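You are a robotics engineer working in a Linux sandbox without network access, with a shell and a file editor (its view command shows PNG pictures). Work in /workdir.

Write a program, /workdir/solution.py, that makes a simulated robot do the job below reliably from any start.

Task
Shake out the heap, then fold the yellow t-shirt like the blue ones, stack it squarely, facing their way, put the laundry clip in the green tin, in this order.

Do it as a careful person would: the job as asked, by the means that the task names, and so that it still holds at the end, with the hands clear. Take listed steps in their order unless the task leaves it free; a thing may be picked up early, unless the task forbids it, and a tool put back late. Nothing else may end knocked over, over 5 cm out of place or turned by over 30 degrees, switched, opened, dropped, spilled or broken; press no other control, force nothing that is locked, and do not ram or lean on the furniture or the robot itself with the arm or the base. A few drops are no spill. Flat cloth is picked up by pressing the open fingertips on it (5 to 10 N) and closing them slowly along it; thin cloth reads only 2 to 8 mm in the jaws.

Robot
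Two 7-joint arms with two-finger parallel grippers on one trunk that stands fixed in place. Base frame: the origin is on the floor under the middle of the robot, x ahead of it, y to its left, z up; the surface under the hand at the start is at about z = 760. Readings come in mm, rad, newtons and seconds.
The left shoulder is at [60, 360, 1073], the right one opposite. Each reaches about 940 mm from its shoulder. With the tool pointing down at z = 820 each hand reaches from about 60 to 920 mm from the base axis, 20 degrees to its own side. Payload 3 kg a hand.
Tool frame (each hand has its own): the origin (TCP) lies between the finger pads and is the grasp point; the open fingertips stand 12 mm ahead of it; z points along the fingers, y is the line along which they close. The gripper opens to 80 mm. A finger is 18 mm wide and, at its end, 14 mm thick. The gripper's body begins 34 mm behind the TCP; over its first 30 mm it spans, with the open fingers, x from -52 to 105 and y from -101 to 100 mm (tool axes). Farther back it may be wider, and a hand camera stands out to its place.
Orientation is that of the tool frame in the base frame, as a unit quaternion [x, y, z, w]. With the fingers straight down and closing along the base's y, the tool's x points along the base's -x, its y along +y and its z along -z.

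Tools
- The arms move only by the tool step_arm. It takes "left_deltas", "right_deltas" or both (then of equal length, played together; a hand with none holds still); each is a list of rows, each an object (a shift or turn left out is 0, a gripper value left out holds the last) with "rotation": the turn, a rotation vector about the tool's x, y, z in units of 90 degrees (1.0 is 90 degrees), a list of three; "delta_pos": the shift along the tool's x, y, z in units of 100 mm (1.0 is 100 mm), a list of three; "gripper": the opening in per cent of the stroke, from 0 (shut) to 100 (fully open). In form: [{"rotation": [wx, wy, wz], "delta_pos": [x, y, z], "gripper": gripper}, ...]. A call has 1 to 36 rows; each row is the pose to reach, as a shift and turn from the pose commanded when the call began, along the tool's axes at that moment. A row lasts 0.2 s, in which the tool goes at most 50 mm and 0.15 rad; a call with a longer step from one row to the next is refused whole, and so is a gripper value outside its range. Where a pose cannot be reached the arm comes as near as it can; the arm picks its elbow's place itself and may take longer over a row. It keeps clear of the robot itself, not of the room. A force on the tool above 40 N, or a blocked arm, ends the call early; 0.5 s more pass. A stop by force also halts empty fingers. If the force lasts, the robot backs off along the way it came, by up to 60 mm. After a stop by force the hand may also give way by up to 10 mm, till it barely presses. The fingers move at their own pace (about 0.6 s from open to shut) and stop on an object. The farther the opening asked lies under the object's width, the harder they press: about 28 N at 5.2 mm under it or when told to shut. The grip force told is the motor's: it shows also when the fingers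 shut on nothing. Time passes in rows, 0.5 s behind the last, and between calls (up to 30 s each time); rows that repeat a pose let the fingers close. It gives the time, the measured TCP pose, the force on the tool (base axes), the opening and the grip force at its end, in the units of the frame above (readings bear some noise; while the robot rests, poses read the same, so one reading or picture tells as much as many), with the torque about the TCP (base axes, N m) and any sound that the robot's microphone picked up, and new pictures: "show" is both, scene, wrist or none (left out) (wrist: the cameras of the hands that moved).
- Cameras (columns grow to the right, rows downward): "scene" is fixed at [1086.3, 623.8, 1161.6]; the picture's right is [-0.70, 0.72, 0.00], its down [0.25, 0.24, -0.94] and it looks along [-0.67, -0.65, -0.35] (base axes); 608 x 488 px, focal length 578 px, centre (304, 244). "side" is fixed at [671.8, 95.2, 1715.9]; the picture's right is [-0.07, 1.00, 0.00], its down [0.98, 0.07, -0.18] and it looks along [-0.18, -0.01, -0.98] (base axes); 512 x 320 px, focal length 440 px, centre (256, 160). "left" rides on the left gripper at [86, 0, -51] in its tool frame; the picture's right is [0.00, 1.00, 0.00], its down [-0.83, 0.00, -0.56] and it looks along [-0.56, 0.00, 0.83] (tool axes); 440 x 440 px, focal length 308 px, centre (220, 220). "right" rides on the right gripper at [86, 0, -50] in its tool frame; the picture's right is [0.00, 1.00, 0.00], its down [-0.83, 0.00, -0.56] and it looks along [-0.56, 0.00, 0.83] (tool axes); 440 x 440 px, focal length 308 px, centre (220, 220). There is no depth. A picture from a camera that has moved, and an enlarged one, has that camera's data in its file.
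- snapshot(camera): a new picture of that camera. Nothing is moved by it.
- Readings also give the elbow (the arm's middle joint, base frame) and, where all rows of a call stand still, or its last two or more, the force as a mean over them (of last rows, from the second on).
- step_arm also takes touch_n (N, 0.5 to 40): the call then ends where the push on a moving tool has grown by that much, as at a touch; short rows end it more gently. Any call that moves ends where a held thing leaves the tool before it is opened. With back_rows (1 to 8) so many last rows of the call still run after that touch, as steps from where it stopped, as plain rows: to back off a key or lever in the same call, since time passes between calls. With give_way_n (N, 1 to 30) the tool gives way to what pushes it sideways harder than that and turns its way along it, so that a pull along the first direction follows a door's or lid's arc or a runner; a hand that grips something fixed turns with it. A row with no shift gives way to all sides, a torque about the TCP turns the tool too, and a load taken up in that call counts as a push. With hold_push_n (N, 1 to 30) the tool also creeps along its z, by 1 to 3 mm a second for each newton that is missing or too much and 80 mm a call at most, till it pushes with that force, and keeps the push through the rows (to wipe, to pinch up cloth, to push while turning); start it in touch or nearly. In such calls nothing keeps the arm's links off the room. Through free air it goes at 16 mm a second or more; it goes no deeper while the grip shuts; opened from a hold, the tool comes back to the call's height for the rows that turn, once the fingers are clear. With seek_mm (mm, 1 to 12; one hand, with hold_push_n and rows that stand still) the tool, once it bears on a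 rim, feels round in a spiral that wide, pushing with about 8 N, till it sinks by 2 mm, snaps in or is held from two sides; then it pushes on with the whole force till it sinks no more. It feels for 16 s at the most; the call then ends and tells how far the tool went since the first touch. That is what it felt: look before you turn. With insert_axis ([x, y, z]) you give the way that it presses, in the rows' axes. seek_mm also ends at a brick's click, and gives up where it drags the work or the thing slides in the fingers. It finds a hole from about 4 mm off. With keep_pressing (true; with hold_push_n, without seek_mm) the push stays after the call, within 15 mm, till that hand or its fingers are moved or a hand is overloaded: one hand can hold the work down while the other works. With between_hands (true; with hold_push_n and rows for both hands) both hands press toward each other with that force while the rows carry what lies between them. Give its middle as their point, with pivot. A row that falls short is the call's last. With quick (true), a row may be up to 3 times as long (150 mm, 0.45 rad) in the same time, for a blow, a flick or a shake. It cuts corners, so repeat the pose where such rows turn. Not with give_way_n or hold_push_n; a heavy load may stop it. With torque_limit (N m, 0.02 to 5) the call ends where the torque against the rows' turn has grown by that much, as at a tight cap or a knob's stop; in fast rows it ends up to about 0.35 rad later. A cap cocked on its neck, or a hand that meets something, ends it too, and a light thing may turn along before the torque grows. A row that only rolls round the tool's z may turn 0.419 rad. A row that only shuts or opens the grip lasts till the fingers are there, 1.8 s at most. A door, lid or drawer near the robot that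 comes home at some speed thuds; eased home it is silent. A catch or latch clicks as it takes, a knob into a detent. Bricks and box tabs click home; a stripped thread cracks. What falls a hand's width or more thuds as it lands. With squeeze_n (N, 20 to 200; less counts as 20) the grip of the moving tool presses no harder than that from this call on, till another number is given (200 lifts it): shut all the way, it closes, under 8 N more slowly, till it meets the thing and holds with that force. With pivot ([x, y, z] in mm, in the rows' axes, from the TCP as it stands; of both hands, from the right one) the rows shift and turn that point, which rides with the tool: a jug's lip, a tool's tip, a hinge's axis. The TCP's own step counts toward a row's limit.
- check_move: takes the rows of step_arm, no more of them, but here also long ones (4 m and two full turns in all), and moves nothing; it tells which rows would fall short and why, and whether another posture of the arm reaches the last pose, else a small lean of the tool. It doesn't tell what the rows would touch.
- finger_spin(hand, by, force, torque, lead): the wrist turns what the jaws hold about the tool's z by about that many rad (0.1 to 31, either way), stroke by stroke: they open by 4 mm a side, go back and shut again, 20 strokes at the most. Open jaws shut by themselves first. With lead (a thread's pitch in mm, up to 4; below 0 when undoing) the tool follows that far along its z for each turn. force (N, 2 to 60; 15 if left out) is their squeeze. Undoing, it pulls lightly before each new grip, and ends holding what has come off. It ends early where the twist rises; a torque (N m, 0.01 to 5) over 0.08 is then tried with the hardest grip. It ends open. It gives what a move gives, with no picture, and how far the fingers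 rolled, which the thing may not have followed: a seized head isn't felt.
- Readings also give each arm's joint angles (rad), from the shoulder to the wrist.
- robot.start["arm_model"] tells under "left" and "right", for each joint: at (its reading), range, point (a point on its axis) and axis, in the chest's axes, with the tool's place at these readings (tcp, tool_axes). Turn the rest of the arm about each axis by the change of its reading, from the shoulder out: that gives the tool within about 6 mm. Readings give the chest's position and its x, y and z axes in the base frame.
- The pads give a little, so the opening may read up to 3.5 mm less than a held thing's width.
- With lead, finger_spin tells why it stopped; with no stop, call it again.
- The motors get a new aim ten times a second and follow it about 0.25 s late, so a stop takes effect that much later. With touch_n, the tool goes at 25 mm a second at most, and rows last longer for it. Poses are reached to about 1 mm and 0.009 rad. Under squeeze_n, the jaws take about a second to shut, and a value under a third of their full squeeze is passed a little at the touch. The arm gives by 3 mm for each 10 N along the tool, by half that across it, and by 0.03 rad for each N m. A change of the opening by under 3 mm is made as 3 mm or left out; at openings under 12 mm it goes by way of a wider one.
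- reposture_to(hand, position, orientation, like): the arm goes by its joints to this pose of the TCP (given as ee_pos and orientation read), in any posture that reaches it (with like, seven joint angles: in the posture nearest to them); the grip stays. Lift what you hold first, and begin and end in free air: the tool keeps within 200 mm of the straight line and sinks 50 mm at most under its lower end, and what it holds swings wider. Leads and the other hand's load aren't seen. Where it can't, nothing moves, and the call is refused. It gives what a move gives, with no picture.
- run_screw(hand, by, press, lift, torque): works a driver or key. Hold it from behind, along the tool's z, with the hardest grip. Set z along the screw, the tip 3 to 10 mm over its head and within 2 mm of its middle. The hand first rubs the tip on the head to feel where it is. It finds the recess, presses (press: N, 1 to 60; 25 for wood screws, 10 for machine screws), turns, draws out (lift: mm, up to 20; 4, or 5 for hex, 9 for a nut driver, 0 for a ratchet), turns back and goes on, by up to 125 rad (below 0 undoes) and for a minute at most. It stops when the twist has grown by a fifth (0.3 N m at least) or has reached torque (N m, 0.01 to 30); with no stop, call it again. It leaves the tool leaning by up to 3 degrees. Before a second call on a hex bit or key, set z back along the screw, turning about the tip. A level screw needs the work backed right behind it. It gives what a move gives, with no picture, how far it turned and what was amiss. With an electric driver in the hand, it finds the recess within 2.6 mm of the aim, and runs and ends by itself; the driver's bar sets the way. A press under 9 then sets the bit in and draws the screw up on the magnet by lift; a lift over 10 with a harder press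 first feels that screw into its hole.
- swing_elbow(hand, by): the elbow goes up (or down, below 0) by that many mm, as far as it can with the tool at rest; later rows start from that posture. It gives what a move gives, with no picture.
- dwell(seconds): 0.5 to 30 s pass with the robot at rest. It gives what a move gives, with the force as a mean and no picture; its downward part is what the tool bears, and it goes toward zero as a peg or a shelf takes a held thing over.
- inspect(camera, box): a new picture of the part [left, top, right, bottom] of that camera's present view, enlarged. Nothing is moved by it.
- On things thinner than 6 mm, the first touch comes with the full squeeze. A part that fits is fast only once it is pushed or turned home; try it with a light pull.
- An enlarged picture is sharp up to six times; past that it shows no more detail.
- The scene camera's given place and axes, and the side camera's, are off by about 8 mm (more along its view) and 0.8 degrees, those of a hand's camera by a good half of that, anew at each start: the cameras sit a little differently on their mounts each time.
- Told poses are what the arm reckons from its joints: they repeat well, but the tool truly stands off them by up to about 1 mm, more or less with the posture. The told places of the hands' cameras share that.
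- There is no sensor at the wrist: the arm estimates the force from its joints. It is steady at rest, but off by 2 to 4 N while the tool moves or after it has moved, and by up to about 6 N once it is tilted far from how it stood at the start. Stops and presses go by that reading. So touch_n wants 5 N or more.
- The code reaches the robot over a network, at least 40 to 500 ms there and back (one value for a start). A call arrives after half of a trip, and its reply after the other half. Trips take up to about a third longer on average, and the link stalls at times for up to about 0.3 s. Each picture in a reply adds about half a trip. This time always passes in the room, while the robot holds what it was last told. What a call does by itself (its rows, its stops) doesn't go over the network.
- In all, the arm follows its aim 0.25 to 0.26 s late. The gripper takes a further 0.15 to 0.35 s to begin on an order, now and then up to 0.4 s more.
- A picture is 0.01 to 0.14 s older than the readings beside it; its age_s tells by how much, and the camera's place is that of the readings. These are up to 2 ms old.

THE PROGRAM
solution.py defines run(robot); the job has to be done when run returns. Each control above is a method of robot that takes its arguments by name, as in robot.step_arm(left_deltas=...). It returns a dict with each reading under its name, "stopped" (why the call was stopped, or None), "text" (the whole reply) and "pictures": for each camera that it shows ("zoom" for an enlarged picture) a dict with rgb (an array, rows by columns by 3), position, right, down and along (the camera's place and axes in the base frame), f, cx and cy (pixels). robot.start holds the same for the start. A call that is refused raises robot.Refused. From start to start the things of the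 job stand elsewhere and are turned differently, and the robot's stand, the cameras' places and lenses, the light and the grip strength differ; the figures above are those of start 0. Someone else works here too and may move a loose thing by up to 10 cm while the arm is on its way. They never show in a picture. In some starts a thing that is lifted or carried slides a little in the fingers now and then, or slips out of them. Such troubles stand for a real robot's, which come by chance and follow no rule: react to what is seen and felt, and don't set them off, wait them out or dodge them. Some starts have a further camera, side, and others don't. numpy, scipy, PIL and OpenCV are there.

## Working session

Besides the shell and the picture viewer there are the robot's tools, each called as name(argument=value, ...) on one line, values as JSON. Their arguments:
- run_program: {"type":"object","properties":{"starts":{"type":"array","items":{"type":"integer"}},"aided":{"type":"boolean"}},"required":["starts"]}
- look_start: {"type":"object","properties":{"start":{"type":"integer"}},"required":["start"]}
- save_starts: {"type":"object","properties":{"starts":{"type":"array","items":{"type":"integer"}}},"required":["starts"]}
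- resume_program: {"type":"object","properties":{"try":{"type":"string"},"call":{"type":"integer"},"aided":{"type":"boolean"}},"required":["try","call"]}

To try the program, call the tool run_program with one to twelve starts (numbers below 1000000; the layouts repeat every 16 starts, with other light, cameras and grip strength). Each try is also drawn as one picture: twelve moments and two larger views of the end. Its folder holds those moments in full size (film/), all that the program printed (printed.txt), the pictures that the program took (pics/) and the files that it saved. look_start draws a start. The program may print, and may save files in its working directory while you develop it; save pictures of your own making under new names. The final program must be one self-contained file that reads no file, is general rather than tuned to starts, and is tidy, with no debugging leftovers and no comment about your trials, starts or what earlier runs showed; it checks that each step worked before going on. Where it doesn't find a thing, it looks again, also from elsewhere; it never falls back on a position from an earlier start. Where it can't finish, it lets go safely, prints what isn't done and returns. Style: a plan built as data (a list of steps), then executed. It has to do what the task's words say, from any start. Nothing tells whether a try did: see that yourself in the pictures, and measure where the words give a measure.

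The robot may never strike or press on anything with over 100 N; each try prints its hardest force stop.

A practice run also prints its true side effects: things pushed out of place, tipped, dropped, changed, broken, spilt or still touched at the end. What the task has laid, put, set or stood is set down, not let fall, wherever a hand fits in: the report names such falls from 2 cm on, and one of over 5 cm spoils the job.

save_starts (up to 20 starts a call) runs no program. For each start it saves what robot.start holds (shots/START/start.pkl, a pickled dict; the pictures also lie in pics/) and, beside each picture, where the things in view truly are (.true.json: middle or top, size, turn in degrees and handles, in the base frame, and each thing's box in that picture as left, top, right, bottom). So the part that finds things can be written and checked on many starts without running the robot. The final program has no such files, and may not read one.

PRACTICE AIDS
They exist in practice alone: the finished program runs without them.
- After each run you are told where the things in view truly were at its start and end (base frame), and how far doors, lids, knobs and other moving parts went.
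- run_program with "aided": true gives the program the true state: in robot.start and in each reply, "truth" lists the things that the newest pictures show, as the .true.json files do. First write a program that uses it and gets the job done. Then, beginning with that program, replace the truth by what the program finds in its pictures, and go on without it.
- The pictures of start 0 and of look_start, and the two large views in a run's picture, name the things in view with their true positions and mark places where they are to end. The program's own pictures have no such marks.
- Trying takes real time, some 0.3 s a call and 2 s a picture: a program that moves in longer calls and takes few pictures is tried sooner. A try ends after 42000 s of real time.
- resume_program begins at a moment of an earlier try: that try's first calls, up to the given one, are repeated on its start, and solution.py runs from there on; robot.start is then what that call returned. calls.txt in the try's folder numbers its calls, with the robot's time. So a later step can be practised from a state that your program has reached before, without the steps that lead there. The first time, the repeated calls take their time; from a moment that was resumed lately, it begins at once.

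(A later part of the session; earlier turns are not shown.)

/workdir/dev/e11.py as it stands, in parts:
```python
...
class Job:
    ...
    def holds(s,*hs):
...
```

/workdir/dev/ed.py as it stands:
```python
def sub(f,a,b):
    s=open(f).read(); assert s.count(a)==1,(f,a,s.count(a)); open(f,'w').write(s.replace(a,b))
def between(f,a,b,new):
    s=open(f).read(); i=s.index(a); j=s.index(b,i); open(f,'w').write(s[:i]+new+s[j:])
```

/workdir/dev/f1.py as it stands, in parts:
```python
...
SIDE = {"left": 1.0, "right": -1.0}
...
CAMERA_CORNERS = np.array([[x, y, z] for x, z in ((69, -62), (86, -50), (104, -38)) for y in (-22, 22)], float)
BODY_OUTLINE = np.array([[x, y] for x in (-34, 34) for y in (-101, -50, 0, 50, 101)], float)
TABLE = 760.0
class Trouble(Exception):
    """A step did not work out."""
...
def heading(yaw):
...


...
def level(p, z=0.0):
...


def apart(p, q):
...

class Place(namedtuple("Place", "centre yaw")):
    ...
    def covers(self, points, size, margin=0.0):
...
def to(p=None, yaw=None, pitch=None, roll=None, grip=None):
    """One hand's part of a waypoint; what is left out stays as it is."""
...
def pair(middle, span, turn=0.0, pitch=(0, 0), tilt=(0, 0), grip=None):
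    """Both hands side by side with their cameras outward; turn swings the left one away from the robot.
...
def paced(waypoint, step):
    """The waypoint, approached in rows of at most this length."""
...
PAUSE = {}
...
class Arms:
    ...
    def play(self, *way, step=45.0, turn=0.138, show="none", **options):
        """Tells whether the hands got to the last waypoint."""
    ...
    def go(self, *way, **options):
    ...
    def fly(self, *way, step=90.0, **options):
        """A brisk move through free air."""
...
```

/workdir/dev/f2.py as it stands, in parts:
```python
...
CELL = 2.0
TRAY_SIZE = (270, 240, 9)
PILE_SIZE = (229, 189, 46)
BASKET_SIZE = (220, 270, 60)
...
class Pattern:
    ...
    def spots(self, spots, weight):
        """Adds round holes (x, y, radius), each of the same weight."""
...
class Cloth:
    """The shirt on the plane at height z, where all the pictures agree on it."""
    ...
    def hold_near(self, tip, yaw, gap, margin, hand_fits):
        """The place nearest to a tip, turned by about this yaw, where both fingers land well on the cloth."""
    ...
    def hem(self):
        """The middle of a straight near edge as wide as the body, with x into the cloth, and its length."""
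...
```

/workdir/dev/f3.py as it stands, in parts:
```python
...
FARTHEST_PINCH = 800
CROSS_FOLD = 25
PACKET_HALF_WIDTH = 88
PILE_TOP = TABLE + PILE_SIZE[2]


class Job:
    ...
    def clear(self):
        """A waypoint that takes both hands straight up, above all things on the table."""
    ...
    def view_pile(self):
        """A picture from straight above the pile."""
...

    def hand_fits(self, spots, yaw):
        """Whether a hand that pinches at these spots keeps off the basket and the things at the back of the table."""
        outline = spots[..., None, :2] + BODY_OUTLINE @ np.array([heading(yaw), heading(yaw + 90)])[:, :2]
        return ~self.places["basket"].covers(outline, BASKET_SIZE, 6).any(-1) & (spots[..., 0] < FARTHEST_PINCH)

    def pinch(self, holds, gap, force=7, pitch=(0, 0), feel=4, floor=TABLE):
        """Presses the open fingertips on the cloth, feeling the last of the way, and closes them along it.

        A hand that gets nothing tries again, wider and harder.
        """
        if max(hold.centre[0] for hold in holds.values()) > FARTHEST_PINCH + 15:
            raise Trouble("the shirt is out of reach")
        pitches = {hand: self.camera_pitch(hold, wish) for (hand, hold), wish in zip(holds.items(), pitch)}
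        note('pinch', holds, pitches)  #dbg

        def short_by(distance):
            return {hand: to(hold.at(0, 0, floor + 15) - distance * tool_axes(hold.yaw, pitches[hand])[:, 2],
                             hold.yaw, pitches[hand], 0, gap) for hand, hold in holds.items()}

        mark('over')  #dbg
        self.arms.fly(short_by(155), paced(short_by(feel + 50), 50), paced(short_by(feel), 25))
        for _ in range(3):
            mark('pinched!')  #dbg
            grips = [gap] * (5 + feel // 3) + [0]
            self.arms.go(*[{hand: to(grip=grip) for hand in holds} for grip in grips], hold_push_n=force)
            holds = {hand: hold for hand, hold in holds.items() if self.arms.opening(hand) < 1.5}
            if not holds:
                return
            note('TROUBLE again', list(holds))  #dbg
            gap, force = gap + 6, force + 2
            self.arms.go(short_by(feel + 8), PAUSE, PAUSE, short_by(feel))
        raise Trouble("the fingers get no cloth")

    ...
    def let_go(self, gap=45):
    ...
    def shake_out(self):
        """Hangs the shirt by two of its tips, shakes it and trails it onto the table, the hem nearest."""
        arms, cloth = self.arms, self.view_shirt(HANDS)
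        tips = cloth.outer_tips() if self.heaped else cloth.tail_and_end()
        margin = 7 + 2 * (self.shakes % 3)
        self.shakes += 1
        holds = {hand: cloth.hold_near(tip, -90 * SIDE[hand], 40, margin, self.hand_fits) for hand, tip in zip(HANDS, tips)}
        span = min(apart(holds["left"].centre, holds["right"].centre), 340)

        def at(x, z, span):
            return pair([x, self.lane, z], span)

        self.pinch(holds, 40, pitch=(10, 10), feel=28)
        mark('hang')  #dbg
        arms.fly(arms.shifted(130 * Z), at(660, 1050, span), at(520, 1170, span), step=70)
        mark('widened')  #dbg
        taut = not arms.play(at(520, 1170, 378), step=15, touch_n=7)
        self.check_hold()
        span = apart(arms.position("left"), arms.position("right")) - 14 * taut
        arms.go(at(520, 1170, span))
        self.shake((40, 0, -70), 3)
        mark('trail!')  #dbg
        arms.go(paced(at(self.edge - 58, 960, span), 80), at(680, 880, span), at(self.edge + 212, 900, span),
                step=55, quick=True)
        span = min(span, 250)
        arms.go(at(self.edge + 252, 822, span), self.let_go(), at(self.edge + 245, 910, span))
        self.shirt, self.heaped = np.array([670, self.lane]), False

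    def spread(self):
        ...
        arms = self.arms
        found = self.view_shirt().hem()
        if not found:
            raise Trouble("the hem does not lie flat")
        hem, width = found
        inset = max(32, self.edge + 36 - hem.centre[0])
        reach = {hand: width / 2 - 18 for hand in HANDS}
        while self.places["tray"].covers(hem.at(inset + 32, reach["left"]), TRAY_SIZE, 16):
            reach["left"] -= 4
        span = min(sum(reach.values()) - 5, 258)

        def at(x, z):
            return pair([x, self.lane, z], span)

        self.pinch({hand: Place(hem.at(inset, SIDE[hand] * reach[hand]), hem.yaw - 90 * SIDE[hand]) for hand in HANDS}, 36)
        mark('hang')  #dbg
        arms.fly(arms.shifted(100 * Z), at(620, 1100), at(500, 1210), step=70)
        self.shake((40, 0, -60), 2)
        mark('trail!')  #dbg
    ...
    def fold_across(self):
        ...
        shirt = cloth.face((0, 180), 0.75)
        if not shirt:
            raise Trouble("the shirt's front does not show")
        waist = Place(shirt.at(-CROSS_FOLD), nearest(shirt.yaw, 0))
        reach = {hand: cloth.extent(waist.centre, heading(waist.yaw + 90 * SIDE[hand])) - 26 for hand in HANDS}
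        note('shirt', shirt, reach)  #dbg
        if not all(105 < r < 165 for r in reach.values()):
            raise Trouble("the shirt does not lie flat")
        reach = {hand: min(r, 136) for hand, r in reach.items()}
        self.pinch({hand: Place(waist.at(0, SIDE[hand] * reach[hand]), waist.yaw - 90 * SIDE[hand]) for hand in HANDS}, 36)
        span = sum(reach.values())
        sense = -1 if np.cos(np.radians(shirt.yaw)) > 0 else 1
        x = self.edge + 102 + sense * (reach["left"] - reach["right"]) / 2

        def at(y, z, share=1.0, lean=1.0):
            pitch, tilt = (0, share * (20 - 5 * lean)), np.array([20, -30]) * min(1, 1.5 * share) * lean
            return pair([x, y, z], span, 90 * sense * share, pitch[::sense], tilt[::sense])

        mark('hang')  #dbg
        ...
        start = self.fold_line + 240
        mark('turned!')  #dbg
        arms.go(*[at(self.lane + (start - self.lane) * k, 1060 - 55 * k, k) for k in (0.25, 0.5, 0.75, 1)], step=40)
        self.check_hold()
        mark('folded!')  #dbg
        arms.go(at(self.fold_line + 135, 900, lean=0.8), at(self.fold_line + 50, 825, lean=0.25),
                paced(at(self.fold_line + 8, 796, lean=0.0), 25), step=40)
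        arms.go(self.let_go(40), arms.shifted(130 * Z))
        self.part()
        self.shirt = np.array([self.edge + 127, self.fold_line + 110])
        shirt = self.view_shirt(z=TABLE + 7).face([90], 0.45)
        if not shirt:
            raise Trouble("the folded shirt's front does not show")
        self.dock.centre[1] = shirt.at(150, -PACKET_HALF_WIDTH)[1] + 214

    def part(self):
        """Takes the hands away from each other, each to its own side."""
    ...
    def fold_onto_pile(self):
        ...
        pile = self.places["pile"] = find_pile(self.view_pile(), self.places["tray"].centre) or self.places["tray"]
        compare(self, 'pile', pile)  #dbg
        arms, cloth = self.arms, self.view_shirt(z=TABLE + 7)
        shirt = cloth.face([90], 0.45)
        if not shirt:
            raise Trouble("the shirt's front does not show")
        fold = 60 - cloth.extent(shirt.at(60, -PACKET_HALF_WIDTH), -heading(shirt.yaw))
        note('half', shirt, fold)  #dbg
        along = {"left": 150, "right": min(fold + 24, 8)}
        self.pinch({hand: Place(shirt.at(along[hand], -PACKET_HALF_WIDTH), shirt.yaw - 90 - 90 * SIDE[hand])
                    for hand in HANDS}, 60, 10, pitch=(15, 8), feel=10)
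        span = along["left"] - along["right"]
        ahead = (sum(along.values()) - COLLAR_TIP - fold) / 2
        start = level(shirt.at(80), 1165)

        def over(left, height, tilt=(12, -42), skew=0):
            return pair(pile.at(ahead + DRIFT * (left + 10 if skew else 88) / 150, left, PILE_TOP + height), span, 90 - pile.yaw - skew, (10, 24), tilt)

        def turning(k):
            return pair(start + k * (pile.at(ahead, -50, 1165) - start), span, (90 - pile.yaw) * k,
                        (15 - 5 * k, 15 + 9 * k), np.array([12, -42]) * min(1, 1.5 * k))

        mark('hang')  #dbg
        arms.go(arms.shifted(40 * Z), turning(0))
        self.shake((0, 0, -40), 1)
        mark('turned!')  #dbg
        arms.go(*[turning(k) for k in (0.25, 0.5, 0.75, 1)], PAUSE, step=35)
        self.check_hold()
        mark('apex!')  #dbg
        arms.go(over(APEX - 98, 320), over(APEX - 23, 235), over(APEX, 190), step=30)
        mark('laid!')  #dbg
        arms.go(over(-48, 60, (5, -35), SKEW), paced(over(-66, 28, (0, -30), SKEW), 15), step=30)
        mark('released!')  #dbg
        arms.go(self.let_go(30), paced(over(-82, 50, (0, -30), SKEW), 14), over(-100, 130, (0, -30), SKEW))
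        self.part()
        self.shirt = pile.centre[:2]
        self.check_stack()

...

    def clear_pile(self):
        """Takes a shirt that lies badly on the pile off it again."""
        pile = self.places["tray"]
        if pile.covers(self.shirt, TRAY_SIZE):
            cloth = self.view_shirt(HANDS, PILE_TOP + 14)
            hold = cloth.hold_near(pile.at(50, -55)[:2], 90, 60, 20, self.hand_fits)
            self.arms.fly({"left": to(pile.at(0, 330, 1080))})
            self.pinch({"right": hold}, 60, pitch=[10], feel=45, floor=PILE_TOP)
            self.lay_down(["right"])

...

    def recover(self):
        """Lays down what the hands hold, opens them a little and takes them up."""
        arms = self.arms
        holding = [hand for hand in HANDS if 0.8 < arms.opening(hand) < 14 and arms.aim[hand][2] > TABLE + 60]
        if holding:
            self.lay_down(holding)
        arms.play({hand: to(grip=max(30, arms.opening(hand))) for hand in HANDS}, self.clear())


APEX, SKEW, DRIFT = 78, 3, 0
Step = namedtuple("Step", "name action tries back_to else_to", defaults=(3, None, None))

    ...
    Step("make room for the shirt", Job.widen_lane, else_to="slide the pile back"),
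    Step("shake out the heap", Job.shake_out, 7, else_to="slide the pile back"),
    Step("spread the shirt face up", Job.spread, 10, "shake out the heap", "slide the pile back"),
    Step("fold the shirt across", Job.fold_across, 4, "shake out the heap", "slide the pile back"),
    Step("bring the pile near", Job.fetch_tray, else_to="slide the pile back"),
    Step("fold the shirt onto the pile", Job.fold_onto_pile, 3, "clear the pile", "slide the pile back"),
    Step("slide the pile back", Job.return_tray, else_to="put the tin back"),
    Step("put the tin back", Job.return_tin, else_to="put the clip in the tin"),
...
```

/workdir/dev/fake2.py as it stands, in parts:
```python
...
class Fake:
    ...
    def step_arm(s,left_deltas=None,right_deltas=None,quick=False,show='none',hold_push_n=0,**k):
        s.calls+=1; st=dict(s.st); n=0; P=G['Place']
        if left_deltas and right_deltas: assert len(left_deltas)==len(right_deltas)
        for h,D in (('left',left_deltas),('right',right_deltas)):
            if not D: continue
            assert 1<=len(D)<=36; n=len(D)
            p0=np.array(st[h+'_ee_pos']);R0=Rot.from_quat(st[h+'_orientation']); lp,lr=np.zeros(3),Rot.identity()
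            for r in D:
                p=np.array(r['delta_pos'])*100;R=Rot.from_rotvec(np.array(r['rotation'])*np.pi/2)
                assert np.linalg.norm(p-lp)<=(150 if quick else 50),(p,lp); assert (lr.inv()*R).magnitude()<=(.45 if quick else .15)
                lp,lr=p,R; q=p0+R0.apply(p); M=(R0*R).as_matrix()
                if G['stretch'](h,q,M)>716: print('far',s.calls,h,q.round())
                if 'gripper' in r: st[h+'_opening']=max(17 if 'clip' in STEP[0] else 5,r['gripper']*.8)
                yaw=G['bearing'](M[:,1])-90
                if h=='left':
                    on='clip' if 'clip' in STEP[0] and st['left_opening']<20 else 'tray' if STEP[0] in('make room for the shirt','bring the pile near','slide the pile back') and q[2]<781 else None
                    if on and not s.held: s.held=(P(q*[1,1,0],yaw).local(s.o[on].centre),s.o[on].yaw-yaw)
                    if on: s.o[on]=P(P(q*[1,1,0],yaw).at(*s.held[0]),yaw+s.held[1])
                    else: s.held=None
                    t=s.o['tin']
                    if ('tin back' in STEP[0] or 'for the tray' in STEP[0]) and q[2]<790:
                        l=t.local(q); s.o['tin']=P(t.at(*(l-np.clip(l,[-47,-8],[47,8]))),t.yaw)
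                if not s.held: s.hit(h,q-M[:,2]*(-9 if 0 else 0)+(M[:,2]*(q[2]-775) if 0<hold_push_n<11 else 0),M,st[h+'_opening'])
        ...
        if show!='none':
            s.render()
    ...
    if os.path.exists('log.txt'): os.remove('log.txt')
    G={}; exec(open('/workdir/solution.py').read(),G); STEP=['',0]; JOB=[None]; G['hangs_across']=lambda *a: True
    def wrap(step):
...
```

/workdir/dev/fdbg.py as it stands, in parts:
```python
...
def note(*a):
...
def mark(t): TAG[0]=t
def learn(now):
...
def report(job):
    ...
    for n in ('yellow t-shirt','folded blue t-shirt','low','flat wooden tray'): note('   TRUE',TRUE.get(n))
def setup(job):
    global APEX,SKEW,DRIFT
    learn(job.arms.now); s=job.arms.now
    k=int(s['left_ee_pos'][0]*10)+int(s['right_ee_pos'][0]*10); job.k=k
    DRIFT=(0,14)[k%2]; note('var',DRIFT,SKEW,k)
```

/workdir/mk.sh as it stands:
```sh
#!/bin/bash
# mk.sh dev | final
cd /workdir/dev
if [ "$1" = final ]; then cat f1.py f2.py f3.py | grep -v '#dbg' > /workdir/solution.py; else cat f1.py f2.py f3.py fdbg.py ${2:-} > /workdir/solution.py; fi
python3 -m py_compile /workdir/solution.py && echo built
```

```bash
cd /workdir/dev; cp f3.py f3_023.py; cp f1.py f1_023.py; cat > e24.py <<'E'
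from ed import *
sub('f1.py','for x in (-34, 34) for y','for x in (-29, 29) for y')
between('f3.py','    def hand_fits(','    def pinch(','''    def off_basket(self, spots, yaw, margin=0):
        """Whether the body of a hand that pinches at these spots keeps off the basket."""
        outline = spots[..., None, :2] + BODY_OUTLINE @ np.array([heading(yaw), heading(yaw + 90)])[:, :2]
        return ~self.places["basket"].covers(outline, BASKET_SIZE, margin).any(-1)

    def hand_fits(self, spots, yaw):
        """Whether a hand at these spots is well clear of the basket and of the things at the back of the table."""
        return self.off_basket(spots, yaw, 11) & (spots[..., 0] < FARTHEST_PINCH)

    def crowding(self, spot, yaw):
        """How far the right hand has to move in from this spot to keep off the basket."""
        steps = np.arange(0, 120, CELL)
        return steps[np.argmax(self.off_basket(spot + steps[:, None] * heading(yaw), yaw))]

''')
sub('f3.py','''        self.arms.fly(short_by(155), paced(short_by(feel + 50), 50), paced(short_by(feel), 25))
''','''        self.arms.fly(short_by(155), paced(short_by(64), 45), paced(short_by(feel), 10))
''')
sub('f3.py','''        span = min(apart(holds["left"].centre, holds["right"].centre), 340)

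''','''        span = min(apart(holds["left"].centre, holds["right"].centre), 340)
        if span < 125:
            self.pinch({"left": holds["left"]}, 40, pitch=[10], feel=28)
            self.lay_down(["left"])
            raise Trouble("the heap is too small for both hands")

''')
sub('f3.py','''            reach["left"] -= 4
''','''            reach["left"] -= 4
        reach["right"] -= self.crowding(hem.at(inset, -reach["right"]), hem.yaw + 90)
''')
sub('f3.py','''        reach = {hand: min(r, 136) for hand, r in reach.items()}
''','''        reach = {hand: min(r, 136) for hand, r in reach.items()}
        reach["right"] -= self.crowding(waist.at(0, -reach["right"]), waist.yaw + 90)
''')
sub('f3.py','''        along = {"left": 150, "right": min(fold + 24, 8)}
''','''        along = {"left": 150, "right": min(fold + 24, 8)}
        along["right"] += self.crowding(shirt.at(along["right"], -PACKET_HALF_WIDTH), shirt.yaw)
''')
between('f3.py','    def clear_pile(','    def recover(','''    def pat_stack(self):
        """Presses the folds of the stacked shirt flat with the fingertips."""
        pile = self.places["pile"]
        for ahead, left in PATS:
            def at(height):
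                return {"left": to(pile.at(ahead, left, PILE_TOP + height), pile.yaw, 0, 0, 30)}

            self.arms.fly(at(95), paced(at(62), 20))
            self.arms.play(at(25), step=10, touch_n=12)
            self.arms.fly(paced(at(95), 35))
        self.view_pile(); report(self)  #dbg

    def clear_pile(self):
        """Takes a shirt that lies badly on the pile off it again."""
        pile = self.places["tray"]
        if pile.covers(self.shirt, TRAY_SIZE):
            cloth = Cloth([self.view_pile()], pile.centre, PILE_TOP + 22, self.edge)
            hold = cloth.hold_near(pile.at(50, -55)[:2], -90, 60, 20, self.hand_fits)
            self.pinch({"left": hold}, 60, pitch=[10], feel=45, floor=PILE_TOP)
            self.lay_down(["left"])

    def lay_down(self, holding):
        """Lowers the shirt onto the free table; a single hand draws it out toward its own side."""
        arms = self.arms
        side = sum(SIDE[hand] for hand in holding)
        span = 330 if side else 170
        high = pair([685, self.lane - 235 * side, 1200], span)
        low = pair([730, self.lane - 60 * side, TABLE + 70], span)
        arms.play({hand: to(level(aim, max(aim[2], 1200))) for hand, aim in arms.aim.items()})
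        arms.play(high, {hand: low[hand] for hand in holding})
        arms.play(self.let_go(), self.clear())
        self.shirt, self.heaped = np.array([690, self.lane]), True

''')
sub('f3.py','''PILE_TOP = TABLE + PILE_SIZE[2]
''','''PILE_TOP = TABLE + PILE_SIZE[2]
PATS = [(-88, -45), (-88, 40), (0, 55), (0, -55)]
''')
sub('f3.py','''    Step("slide the pile back", Job''','''    Step("pat the shirt flat", Job.pat_stack, 1, else_to="slide the pile back"),
    Step("slide the pile back", Job''')
sub('f3.py','Job.shake_out, 7,','Job.shake_out, 12,')
sub('f3.py','Job.spread, 10,','Job.spread, 18,')
sub('f3.py','Job.fold_across, 4,','Job.fold_across, 6,')
E
python3 e24.py; cat t15.py; python3 t15.py 023; python3 pk.py 023
```

```text
from v import *
ims=[]
for r in sorted(glob.glob(f'/workdir/runs/{sys.argv[1]}_start*'),key=lambda r:int(r.split('start')[1])):
    S=shots(r); k=[i for i,(d,g) in enumerate(S) if d['tag']=='overlook']
    if len(k)<2: continue
    for i in (k[-1],k[-1]+1):
        d,g=S[i]; im=np.clip(load(g['left'])['rgb']*1.2,0,255).astype(np.uint8)
        if i==k[-1]: im=cv2.resize(im[70:370,70:370],(440,440),interpolation=cv2.INTER_CUBIC)
        im=cv2.resize(im,(380,380)); cv2.putText(im,r.split('start')[1],(5,20),0,.7,(255,255,255),2); ims.append(im)
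mont(ims,4,'/workdir/pics/a.png')
0 14 3 11069 corners (101,78,826) (-107,110,805) (-106,-85,836) (100,-91,834) mid [-7.  0.] neck [113.  -1.] top 847.0 own (56,15) (79,-26) (33,1) (-8,-11)
0 14 3 11069 corners (100,79,825) (-109,110,804) (-106,-85,836) (99,-92,834) mid [-9. -1.] neck [112.  -1.] top 847.0 own (56,15) (78,-27) (32,1) (-9,-11)
1 14 3 11505 corners (84,102,813) (-117,108,807) (-110,-78,834) (80,-95,815) mid [-16.   3.] neck [101.  -5.] top 851.0 own (50,15) (52,-68) (21,12) (-10,-9)
1 14 3 11505 corners (85,102,813) (-115,109,807) (-110,-78,834) (80,-95,815) mid [-15.   4.] neck [102.  -6.] top 850.0 own (51,15) (53,-68) (23,12) (-10,-8)
2 14 3 8439 corners (80,92,824) (-108,109,805) (-111,-84,816) (91,-107,829) mid [-11.  -2.] neck [102. -14.] top 839.0 own (63,17) (58,-67) (27,-3) (-7,-12)
2 14 3 8439 corners (-106,111,805) (-113,-82,816) (90,-109,828) (82,91,824) mid [-10.  -2.] neck [102. -15.] top 839.0 own (64,15) (58,-68) (27,-4) (-6,-12)
3 0 3 7490 corners (95,85,814) (-105,100,834) (-106,-86,838) (98,-104,829) mid [-6. -7.] neck [109. -11.] top 848.0 own (62,2) (54,-68) (26,0) (-23,-3)
3 0 3 7490 corners (-107,100,834) (-105,-86,838) (100,-103,829) (94,87,814) mid [-7. -6.] neck [109.  -9.] top 848.0 own (63,2) (55,-67) (27,0) (-23,-3)
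5 14 3 11133 corners (94,98,814) (-102,110,815) (-104,-88,833) (100,-93,835) mid [-7. -1.] neck [108. -11.] top 845.0 own (75,18) (53,-66) (19,-1) (-1,-18)
5 14 3 11133 corners (94,98,813) (-101,110,815) (-104,-89,833) (100,-94,834) mid [-8. -1.] neck [108. -11.] top 845.0 own (75,18) (53,-67) (19,-1) (-2,-19)
7 14 3 9085 corners (95,81,816) (-118,98,815) (-96,-87,816) (91,-88,838) mid [-14.   2.] neck [101.   2.] top 850.0 own (62,24) (56,-47) (25,0) (-17,-11)
7 14 3 9085 corners (94,81,815) (-117,100,812) (-99,-88,821) (91,-90,836) mid [-14.   2.] neck [101.   1.] top 843.0 own (62,24) (56,-47) (25,0) (-17,-11)
7 14 3 9085 corners (-117,99,812) (-100,-87,821) (91,-90,836) (77,97,823) mid [-14.   2.] neck [101.   1.] top 843.0 own (62,24) (56,-47) (25,0) (-18,-12)
8 14 3 10997 corners (58,98,815) (-108,107,802) (-111,-87,836) (91,-85,836) mid [-17.   1.] neck [98. -7.] top 846.0 own (67,18) (42,-50) (12,1) (-3,-2)
8 14 3 10997 corners (-107,107,800) (-110,-88,835) (92,-86,835) (60,96,823) mid [-17.   0.] neck [97. -7.] top 846.0 own (68,19) (42,-50) (12,2) (-3,-2)
10 0 3 8700 corners (87,100,810) (-123,107,809) (-93,-86,835) (105,-88,829) mid [-10.   3.] neck [110.   5.] top 847.0 own (47,19) (92,-24) (30,1) (-25,-14)
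10 0 3 8700 corners (87,102,809) (-123,108,806) (-93,-87,834) (106,-88,828) mid [-10.   3.] neck [110.   6.] top 846.0 own (46,20) (92,-24) (30,2) (-26,-13)
11 0 3 10816 corners (95,99,818) (-105,114,801) (-96,-82,834) (95,-85,832) mid [-6.  4.] neck [107.   6.] top 844.0 own (64,10) (93,-42) (25,18) (-4,-24)
11 0 3 10816 corners (95,99,818) (-105,113,800) (-96,-82,833) (96,-86,832) mid [-6.  4.] neck [107.   5.] top 843.0 own (64,10) (93,-42) (26,18) (-4,-24)
12 0 3 10060 corners (85,103,805) (-130,96,816) (-106,-87,830) (108,-84,834) mid [-14.   0.] neck [109.   8.] top 846.0 own (42,23) (74,-35) (23,0) (-21,-22)
12 0 3 10060 corners (85,103,805) (-130,96,815) (-100,-98,827) (107,-86,834) mid [-14.   0.] neck [109.   8.] top 840.0 own (42,23) (74,-35) (23,0) (-21,-22)
12 0 3 10060 corners (84,103,805) (-130,97,815) (-101,-98,827) (107,-86,834) mid [-15.  -0.] neck [107.   7.] top 839.0 own (41,22) (72,-35) (21,0) (-21,-23)
13 0 3 7784 corners (86,103,815) (-116,98,826) (-96,-82,839) (103,-93,820) mid [-7.  4.] neck [108.  -3.] top 844.0 own (62,18) (91,-48) (22,24) (-7,-7)
13 0 3 7784 corners (86,103,815) (-116,98,824) (-98,-86,827) (102,-93,819) mid [-8.  3.] neck [107.  -3.] top 840.0 own (62,18) (91,-48) (21,24) (-7,-7)
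13 0 3 7784 corners (87,102,814) (-115,101,824) (-99,-85,828) (102,-94,818) mid [-7.  5.] neck [108.  -3.] top 839.0 own (63,18) (91,-49) (22,24) (-7,-7)
14 14 3 9693 corners (100,97,813) (-108,114,811) (-116,-83,838) (96,-96,823) mid [-11.   5.] neck [109.  -1.] top 844.0 own (68,21) (53,-14) (22,6) (-8,-23)
14 14 3 9693 corners (100,97,813) (-108,114,810) (-116,-88,827) (96,-96,823) mid [-11.   5.] neck [109.  -1.] top 834.0 own (68,21) (53,-14) (22,6) (-8,-23)
14 14 3 9693 corners (99,98,813) (-109,114,810) (-115,-89,827) (98,-95,822) mid [-11.   6.] neck [109.   0.] top 834.0 own (68,22) (53,-13) (22,7) (-8,-23)
```

View /workdir/pics/a.png

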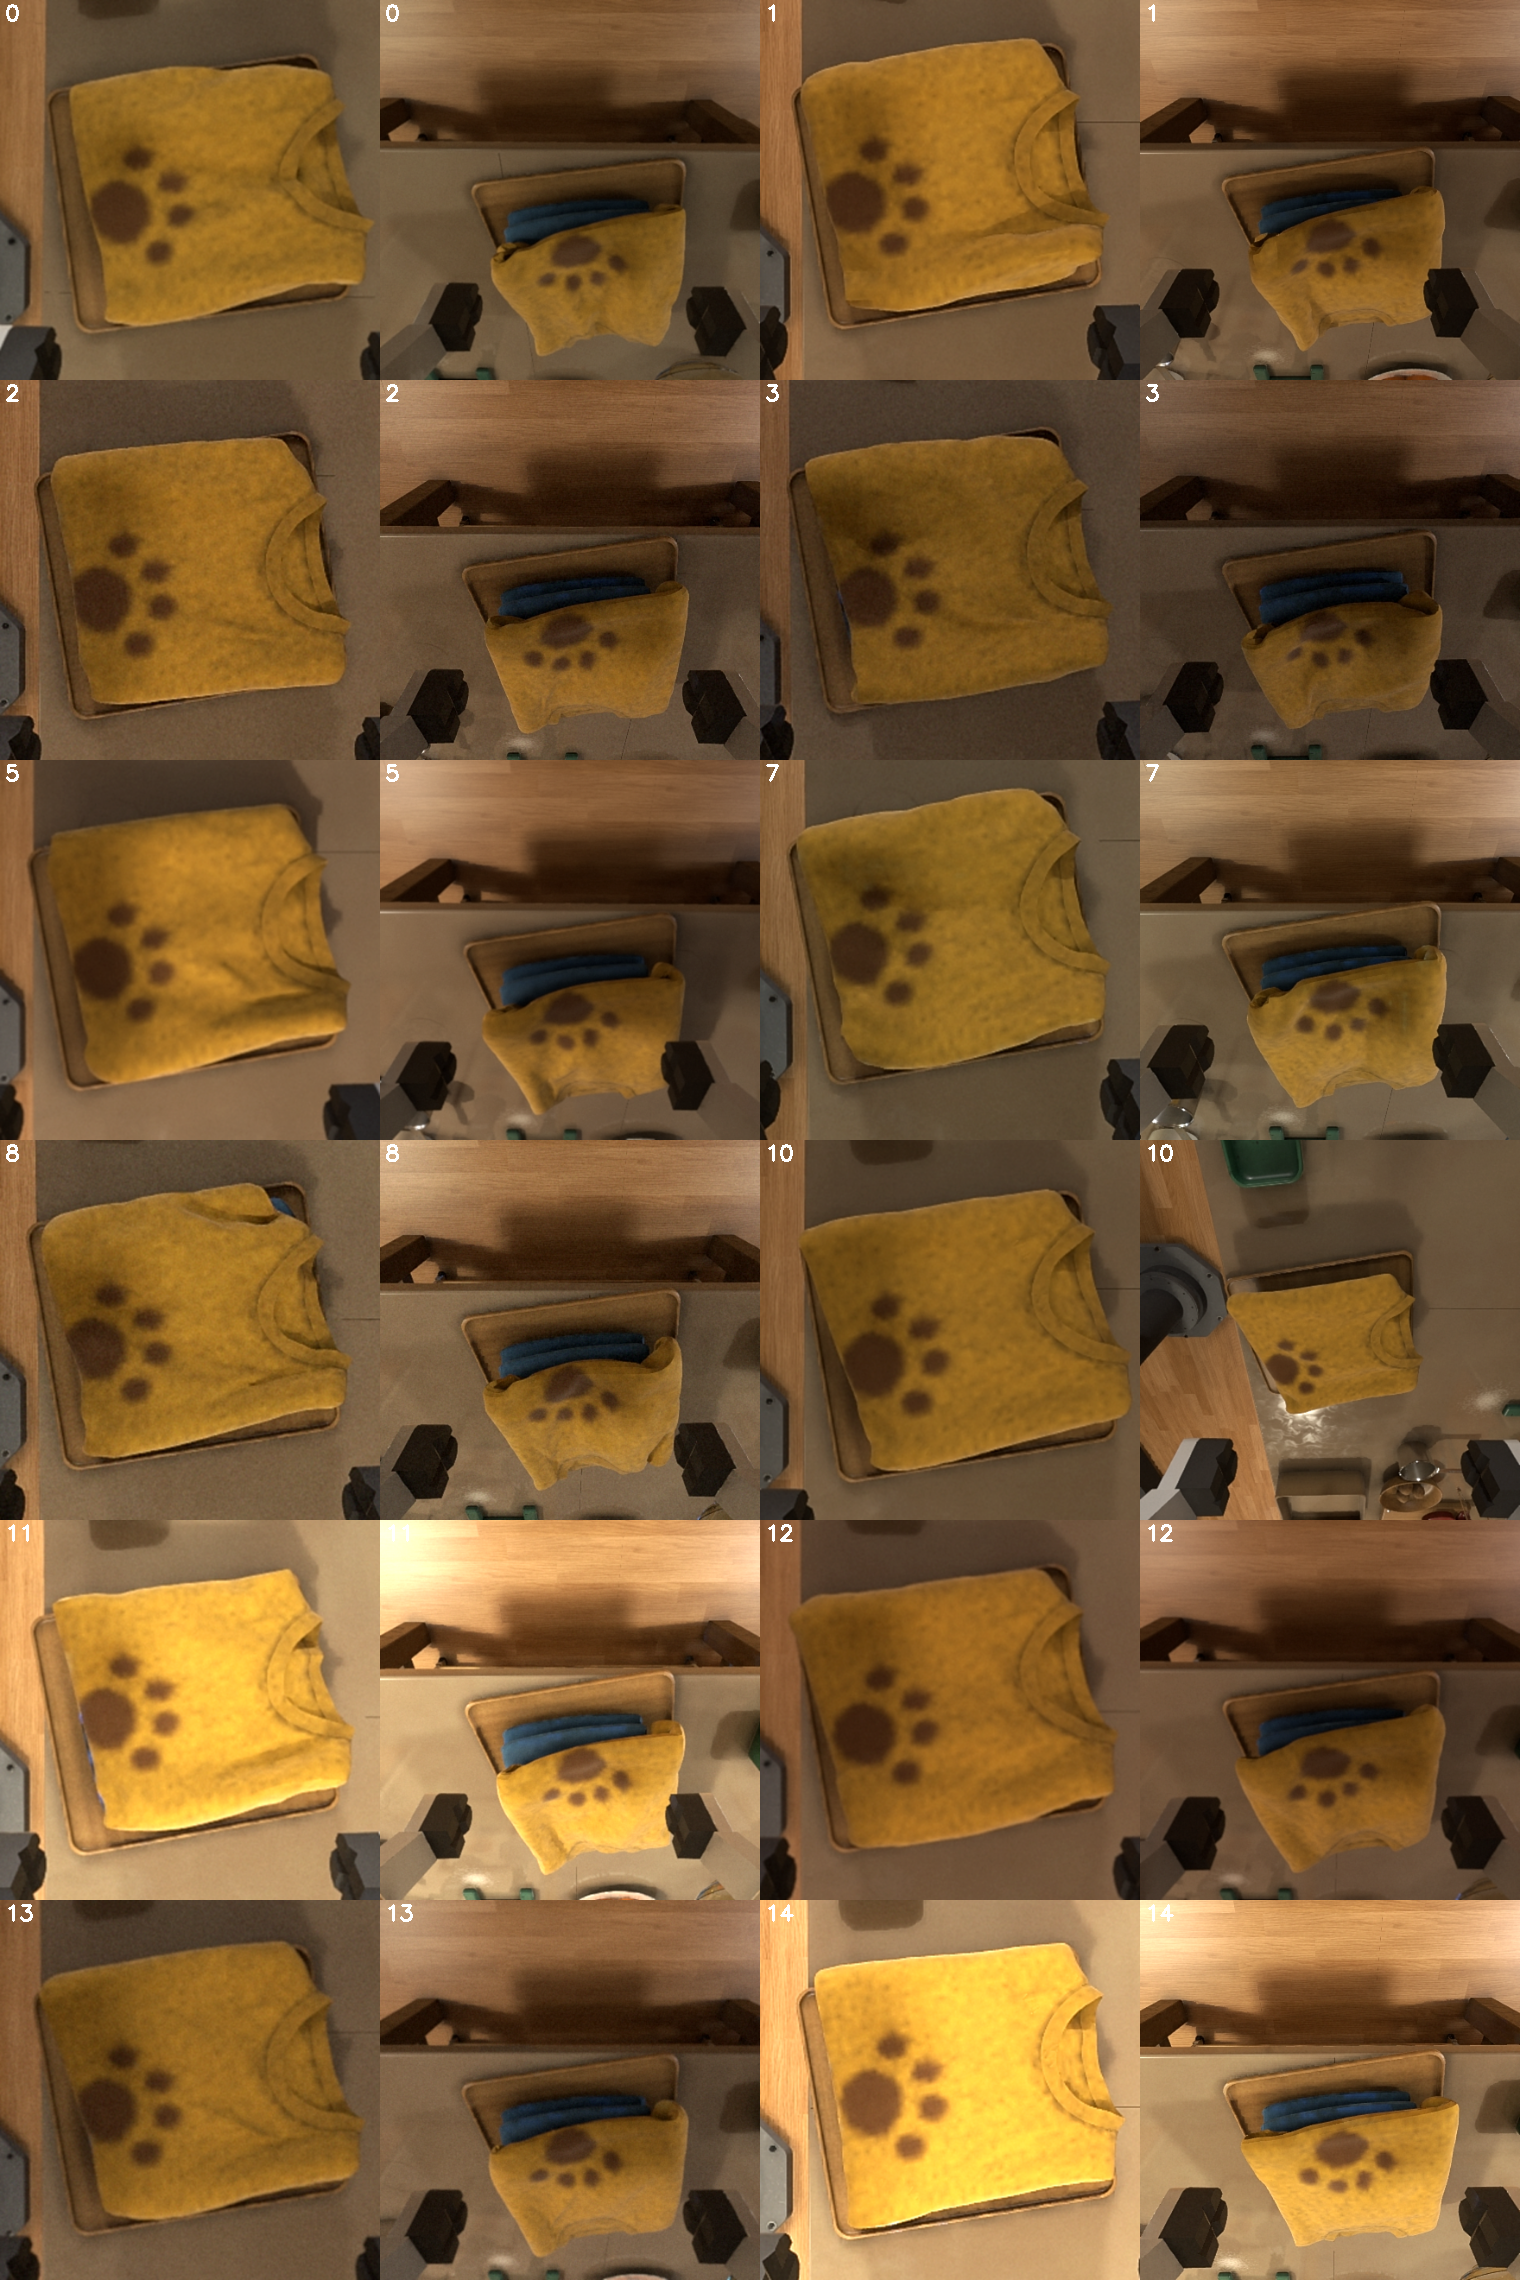

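```bash
cd /workdir/dev; grep "TRUE" ../runs/023_start14/log.txt | tail -4 | cut -c1-900; grep -h "^stack" ../runs/023_start*/log.txt | cut -c1-120; for s in 0 1 2 3 5 7 8 10 11 12 13 14; do grep "^half" ../runs/023_start$s/log.txt | tail -1 | awk '{print $NF}'; done | tr '\n' ' '
```

```text
   TRUE {'name': 'yellow t-shirt', 'centre': [845.0, 314.0, 816.0], 'corners': [[950.0, 413.0, 813.0], [741.0, 418.0, 810.0], [745.0, 214.0, 827.0], [959.0, 219.0, 822.0]], 'top_z': 834.0, 'own_corners': [[923.0, 335.0, 807.0], [910.0, 298.0, 809.0], [878.0, 318.0, 809.0], [849.0, 285.0, 807.0]], 'lies_open': 0.31, 'neck': [965.0, 315.0, 807.0]}
   TRUE {'name': 'folded blue t-shirt', 'centre': [856.0, 309.0, 795.0], 'size': [189.0, 229.0, 21.0], 'yaw': -87.0, 'tilt': 0, 'foot_top_z': [785.0, 806.0]}
   TRUE {'name': 'folded blue t-shirt', 'centre': [861.0, 303.0, 774.0], 'size': [189.0, 229.0, 21.0], 'yaw': -89.0, 'tilt': 0, 'foot_top_z': [762.0, 786.0]}
   TRUE {'name': 'flat wooden tray', 'centre': [838.0, 306.0, 764.0], 'size': [240.0, 270.0, 9.0], 'yaw': -88.0, 'tilt': 0, 'foot_top_z': [760.0, 769.0]}
stack [-102.5  -93.6] [110.  101.2] (array([20. , -1.5]), 1)
stack [-107.9  -93. ] [ 98.8 101.6] (array([11.4, -4.2]), 0)
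stack [-115.1  -97. ] [114.4 104.3] (array([17.5, -2.2]), 5)
stack [-96.5 -88.3] [106.3 101.1] (array([21.5,  4.4]), -1)
stack [-114.   -97.3] [109.7  97.6] (array([18.6, -1.8]), 4)
stack [-111.9  -97.4] [109.2 103.4] (array([16.9, -6.4]), 1)
stack [-109.1  -98.2] [110.1 106. ] (array([20.4,  0.1]), 1)
stack [-105.6 -104.6] [101.7 104.5] (array([ 14.9, -11.5]), -2)
stack [-101.9 -104.7] [105.9  98.8] (array([ 21.1, -13.5]), 2)
stack [-102.4  -97.6] [106.7 102.2] (array([18.6, -8.7]), -1)
stack [-110.6  -97.3] [100.8  97.7] (array([15.7, -2.1]), 1)
stack [-112.9  -93.8] [98.4 98.5] (array([ 8.2, -8.9]), 1)
-30.0 -28.0 -28.0 -34.0 -36.0 -36.0 -28.0 -32.0 -24.0 -34.0 -30.0 -42.0 
```

```bash
cd /workdir/dev; cat > e25.py <<'E'
from ed import *
sub('f3.py','CROSS_FOLD = 25','CROSS_FOLD = 32')
between('f3.py','        def over(left, height','        def turning(k)','''        def over(lead, left, height, tilt=(12, -42), skew=0):
            return pair(pile.at(ahead + lead, left, PILE_TOP + height), span, 90 - pile.yaw - skew, (10, 24), tilt)

''')
between('f3.py','        arms.go(over(APEX - 98','        self.part()\n        self.shirt = pile','''        arms.go(over(13, -23, 320), over(13, 52, 235), over(13, 75, 190), step=30)
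        mark('laid!')  #dbg
        arms.go(over(2, -51, 60, (5, -35), 3), paced(over(0, -69, 28, (0, -30), 3), 15), step=30)
        mark('released!')  #dbg
        arms.go(self.let_go(30), paced(over(0, -85, 50, (0, -30), 3), 14), over(0, -103, 130, (0, -30), 3))
''')
sub('f3.py','APEX, SKEW, DRIFT = 78, 3, 0\n','')
between('f3.py','    def pat_stack(','    def clear_pile(','''    def pat_stack(self):
        """Presses the folds of the stacked shirt flat with the fingertips."""
        pile = self.places["pile"]

        def at(spot, height):
            return {"left": to(pile.at(*spot, PILE_TOP + height), pile.yaw, 0, 0, 30)}

        for spot in PATS:
            self.arms.fly(at(spot, 100), paced(at(spot, 62), 20))
            self.arms.play(at(spot, 25), step=10, touch_n=12)
            self.arms.go(at(spot, 95))
        self.check_stack()

''')
between('fdbg.py','def setup(job):','    learn(job','def setup(job):\n')
sub('fdbg.py',"    DRIFT=(0,14)[k%2]; note('var',DRIFT,SKEW,k)","    note('var',k)")
E
python3 e25.py; cat > x4.py <<'E'

INJ={11505:('shake_out',1,'left'),10816:('fold_across',2,'right'),8700:('bad',0,'')}
_ch=Job.check_hold; CNT={}
def check_hold(self):
    f=sys._getframe(1)
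    while f.f_code.co_name in('shake',): f=f.f_back
    n=f.f_code.co_name; CNT[n]=CNT.get(n,0)+1; inj=INJ.get(self.k)
    if inj and inj[:2]==(n,CNT[n]):
        note('TROUBLE injected'); self.arms.go({inj[2]:to(grip=30)},PAUSE,PAUSE,PAUSE); self.arms.go({inj[2]:to(grip=0)})
    _ch(self)
Job.check_hold=check_hold
_cs=Job.check_stack
def check_stack(self):
    _cs(self); CNT['cs']=CNT.get('cs',0)+1
    if self.k==8700 and CNT['cs']==1: raise Trouble('injected')
Job.check_stack=check_stack
E
cd ..; ./mk.sh dev x4.py; cd dev; timeout 550 python3 fake2.py 0 4 10 2>&1 | tail -40; grep -E "TROUBLE|FAIL" /tmp/fk/log.txt | cut -c1-150 | head -20
```

```text
built
  HIT make room for the shirt left body pile [628. 271. 784.] by 2
Not done: make room for the shirt, shake out the heap, spread the shirt face up, fold the shirt across, bring the pile near, fold the shirt onto the pile, pat the shirt flat (the tray does not go where it should)
  HIT slide the pile back left finger pile [583. 239. 788.] by 25
  HIT slide the pile back left finger tray [589. 240. 784.] by -1
  HIT slide the pile back left body pile [632. 248. 784.] by 2
  HIT slide the pile back left cam pile [689. 258. 784.] by 15
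Not done: slide the pile back (the tray does not go where it should)
  HIT put the tin back left finger pile [619. 337. 784.] by 34
  HIT put the clip in the tin left finger pile [624. 306. 783.] by 35
0 calls 241 time 478
  HIT bring the pile near left finger pile [704. 387. 789.] by 25
far 62 right [616. 400. 996.]
far 63 right [620. 360. 956.]
  HIT fold the shirt onto the pile right finger pile [629. 252. 834.] by -1
  HIT make room for the shirt left finger pile [581. 332. 788.] by 25
  HIT make room for the shirt left finger tray [587. 333. 784.] by -1
  HIT make room for the shirt left body pile [630. 343. 784.] by 2
  HIT make room for the shirt left cam pile [688. 356. 784.] by 33
Not done: make room for the shirt, shake out the heap, spread the shirt face up, fold the shirt across, bring the pile near, fold the shirt onto the pile, pat the shirt flat (the tray does not go where it should)
  HIT slide the pile back left finger pile [581. 332. 788.] by 25
  HIT slide the pile back left finger tray [587. 333. 784.] by -1
  HIT slide the pile back left body pile [628. 344. 784.] by 2
  HIT slide the pile back left cam pile [684. 358. 784.] by 15
Not done: slide the pile back (the tray does not go where it should)
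4 calls 236 time 478
  HIT bring the pile near left finger pile [760. 335. 789.] by 25
far 60 right [ 615.  376. 1002.]
far 61 right [615. 374. 991.]
  HIT fold the shirt onto the pile right finger pile [628. 232. 834.] by -1
  HIT make room for the shirt left finger pile [581. 308. 788.] by 25
  HIT make room for the shirt left finger tray [587. 309. 784.] by -1
  HIT make room for the shirt left body pile [630. 316. 784.] by 2
  HIT make room for the shirt left cam pile [687. 327. 784.] by 15
Not done: make room for the shirt, shake out the heap, spread the shirt face up, fold the shirt across, bring the pile near, fold the shirt onto the pile, pat the shirt flat (the tray does not go where it should)
  HIT slide the pile back left finger pile [593. 313. 815.] by 6
  HIT slide the pile back left body pile [623. 318. 788.] by -2
  HIT slide the pile back left finger tray [629. 319. 784.] by -1
  HIT slide the pile back left cam pile [685. 331. 784.] by 15
Not done: slide the pile back (the tray does not go where it should)
10 calls 234 time 469
TROUBLE the shirt does not lie squarely on the pile
TROUBLE the tray does not go where it should
TROUBLE the tray does not go where it should
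TROUBLE the tray does not go where it should
TROUBLE the tray does not go where it should
TROUBLE the tray does not go where it should
TROUBLE the tray does not go where it should
TROUBLE the shirt does not lie squarely on the pile
TROUBLE the tray does not go where it should
TROUBLE the tray does not go where it should
TROUBLE the tray does not go where it should
TROUBLE the tray does not go where it should
TROUBLE the tray does not go where it should
TROUBLE the tray does not go where it should
TROUBLE the shirt does not lie squarely on the pile
TROUBLE the tray does not go where it should
TROUBLE the tray does not go where it should
TROUBLE the tray does not go where it should
TROUBLE the tray does not go where it should
TROUBLE the tray does not go where it should
```

```bash
cd /workdir/dev; sed -i "s/and q\[2\]<781 else None/and q[2]<785 else None/" fake2.py; sed -i "s/G\['hangs_across'\]=lambda \*a: True/G['hangs_across']=lambda *a: True; C=[0]\n    def cs(self):\n        self.view_pile(); C[0]+=1\n        if C[0]==1: raise G['Trouble']('fake')\n    G['Job'].check_stack=cs/" fake2.py; timeout 550 python3 fake2.py 4 0 10 2>&1 | tail -40; grep -E "TROUBLE|FAIL" /tmp/fk/log.txt | cut -c1-150 | head -20; grep -A12 "STEP clear the pile" /tmp/fk/log.txt | grep -v "^      " | cut -c1-150 | sed -n 1,30p
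```

```text
  HIT bring the pile near left finger pile [704. 387. 789.] by 25
far 62 right [616. 400. 996.]
far 63 right [620. 360. 956.]
  HIT fold the shirt onto the pile right finger pile [629. 252. 834.] by -1
  HIT make room for the shirt left finger pile [581. 332. 788.] by 25
far 131 right [616. 398. 996.]
far 132 right [618. 372. 970.]
  HIT slide the pile back left finger pile [581. 331. 788.] by 25
4 calls 176 time 365
  HIT make room for the shirt left finger pile [744. 196. 789.] by 25
  HIT bring the pile near left finger pile [632. 237. 789.] by 25
  HIT fold the shirt onto the pile right finger pile [627. 176. 834.] by -1
  HIT slide the pile back left finger pile [584. 239. 788.] by 25
0 calls 112 time 223
  HIT bring the pile near left finger pile [760. 335. 789.] by 25
far 60 right [ 615.  376. 1002.]
far 61 right [615. 374. 991.]
  HIT fold the shirt onto the pile right finger pile [628. 232. 834.] by -1
  HIT slide the pile back left finger pile [572. 306. 790.] by 23
10 calls 105 time 208
TROUBLE fake
STEP clear the pile
STEP make room for the shirt
STEP shake out the heap
look      t=36.2 real=1 L [691, 309, 1080] 80.0 [0, 0, 0] R [691, -21, 1080] 80.0 [0, 0, 0] 
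pinch {'left': Place(centre=array([689.3, 231.6,   0. ]), yaw=-80.0), 'right': Place(centre=array([725.3,  79.6,   0. ]), yaw=100.0)} {'left': 10, 'ri
over      t=38.7 real=1 L [688, 236, 803] 40.0 [0, 0, 0] R [726, 75, 803] 40.0 [0, 0, 0] 
pinched   t=42.4 real=1 L [688, 236, 803] 5 [0, 0, 0] R [726, 75, 803] 5 [0, 0, 0] 
--
STEP clear the pile
overlook  t=143.2 real=4 L [702, 297, 1056] 80.0 [0, 0, 0] R [560, -103, 1100] 80.0 [0, 0, 0] 
pinch {'left': Place(centre=array([728.2, 163.6,   0. ]), yaw=-110)} {'left': 1}
over      t=145.5 real=4 L [728, 164, 866] 60.0 [0, 0, 0] R [560, -103, 1100] 80.0 [0, 0, 0] 
pinched   t=150.4 real=4 L [728, 164, 866] 5 [0, 0, 0] R [560, -103, 1100] 80.0 [0, 0, 0] 
.lay_down t=152.7 real=4 L [728, 164, 1200] 5 [0, 0, 0] R [560, -103, 1200] 80.0 [0, 0, 0] 
--
STEP clear the pile
STEP make room for the shirt
.look     t=36.6 real=11 L [687, 156, 969] 80.0 [0, 0, 0] R [560, -425, 1100] 80.0 [0, 0, 0] 
tray score 0.81
   seen tray [874.6 179.4] 14.2
.pull_tray t=38.1 real=12 L [712, 188, 826] 80.0 [0, 0, 0] R [560, -425, 1100] 80.0 [0, 0, 0] 
.pull_tray t=40.4 real=12 L [745, 196, 788] 80.0 [0, 0, 0] R [560, -425, 1100] 80.0 [0, 0, 0] 
--
STEP clear the pile
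STEP make room for the shirt
STEP shake out the heap
look      t=33.2 real=18 L [691, 263, 1080] 80.0 [0, 0, 0] R [691, -67, 1080] 80.0 [0, 0, 0] 
pinch {'left': Place(centre=array([687.3, 179.7,   0. ]), yaw=-80.0), 'right': Place(centre=array([725.3,  29.7,   0. ]), yaw=100.0)} {'left': 10, 'ri
over      t=35.7 real=18 L [686, 185, 803] 40.0 [0, 0, 0] R [726, 25, 803] 40.0 [0, 0, 0] 
pinched   t=39.4 real=18 L [686, 185, 803] 5 [0, 0, 0] R [726, 25, 803] 5 [0, 0, 0] 
```

```bash
cd /workdir/dev; python3 - <<'E'
from ed import *
sub('f3.py','''        """Whether a hand at these spots is well clear of the basket and of the things at the back of the table."""
        return self.off_basket(spots, yaw, 11) & (spots[..., 0] < FARTHEST_PINCH)
''','''        """Whether a hand at these spots is well clear of the basket, the tray and the things at the back."""
        off_tray = ~self.places["tray"].covers(spots, TRAY_SIZE)
        return self.off_basket(spots, yaw, 11) & off_tray & (spots[..., 0] < FARTHEST_PINCH)
''')
sub('f3.py','-90, 60, 20, self.hand_fits)','-90, 60, 20, self.off_basket)')
E
cd ..; ./mk.sh dev x4.py; cd dev; timeout 550 python3 fake2.py 4 2>&1 | tail -1
```

```text
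built
4 calls 176 time 365
```

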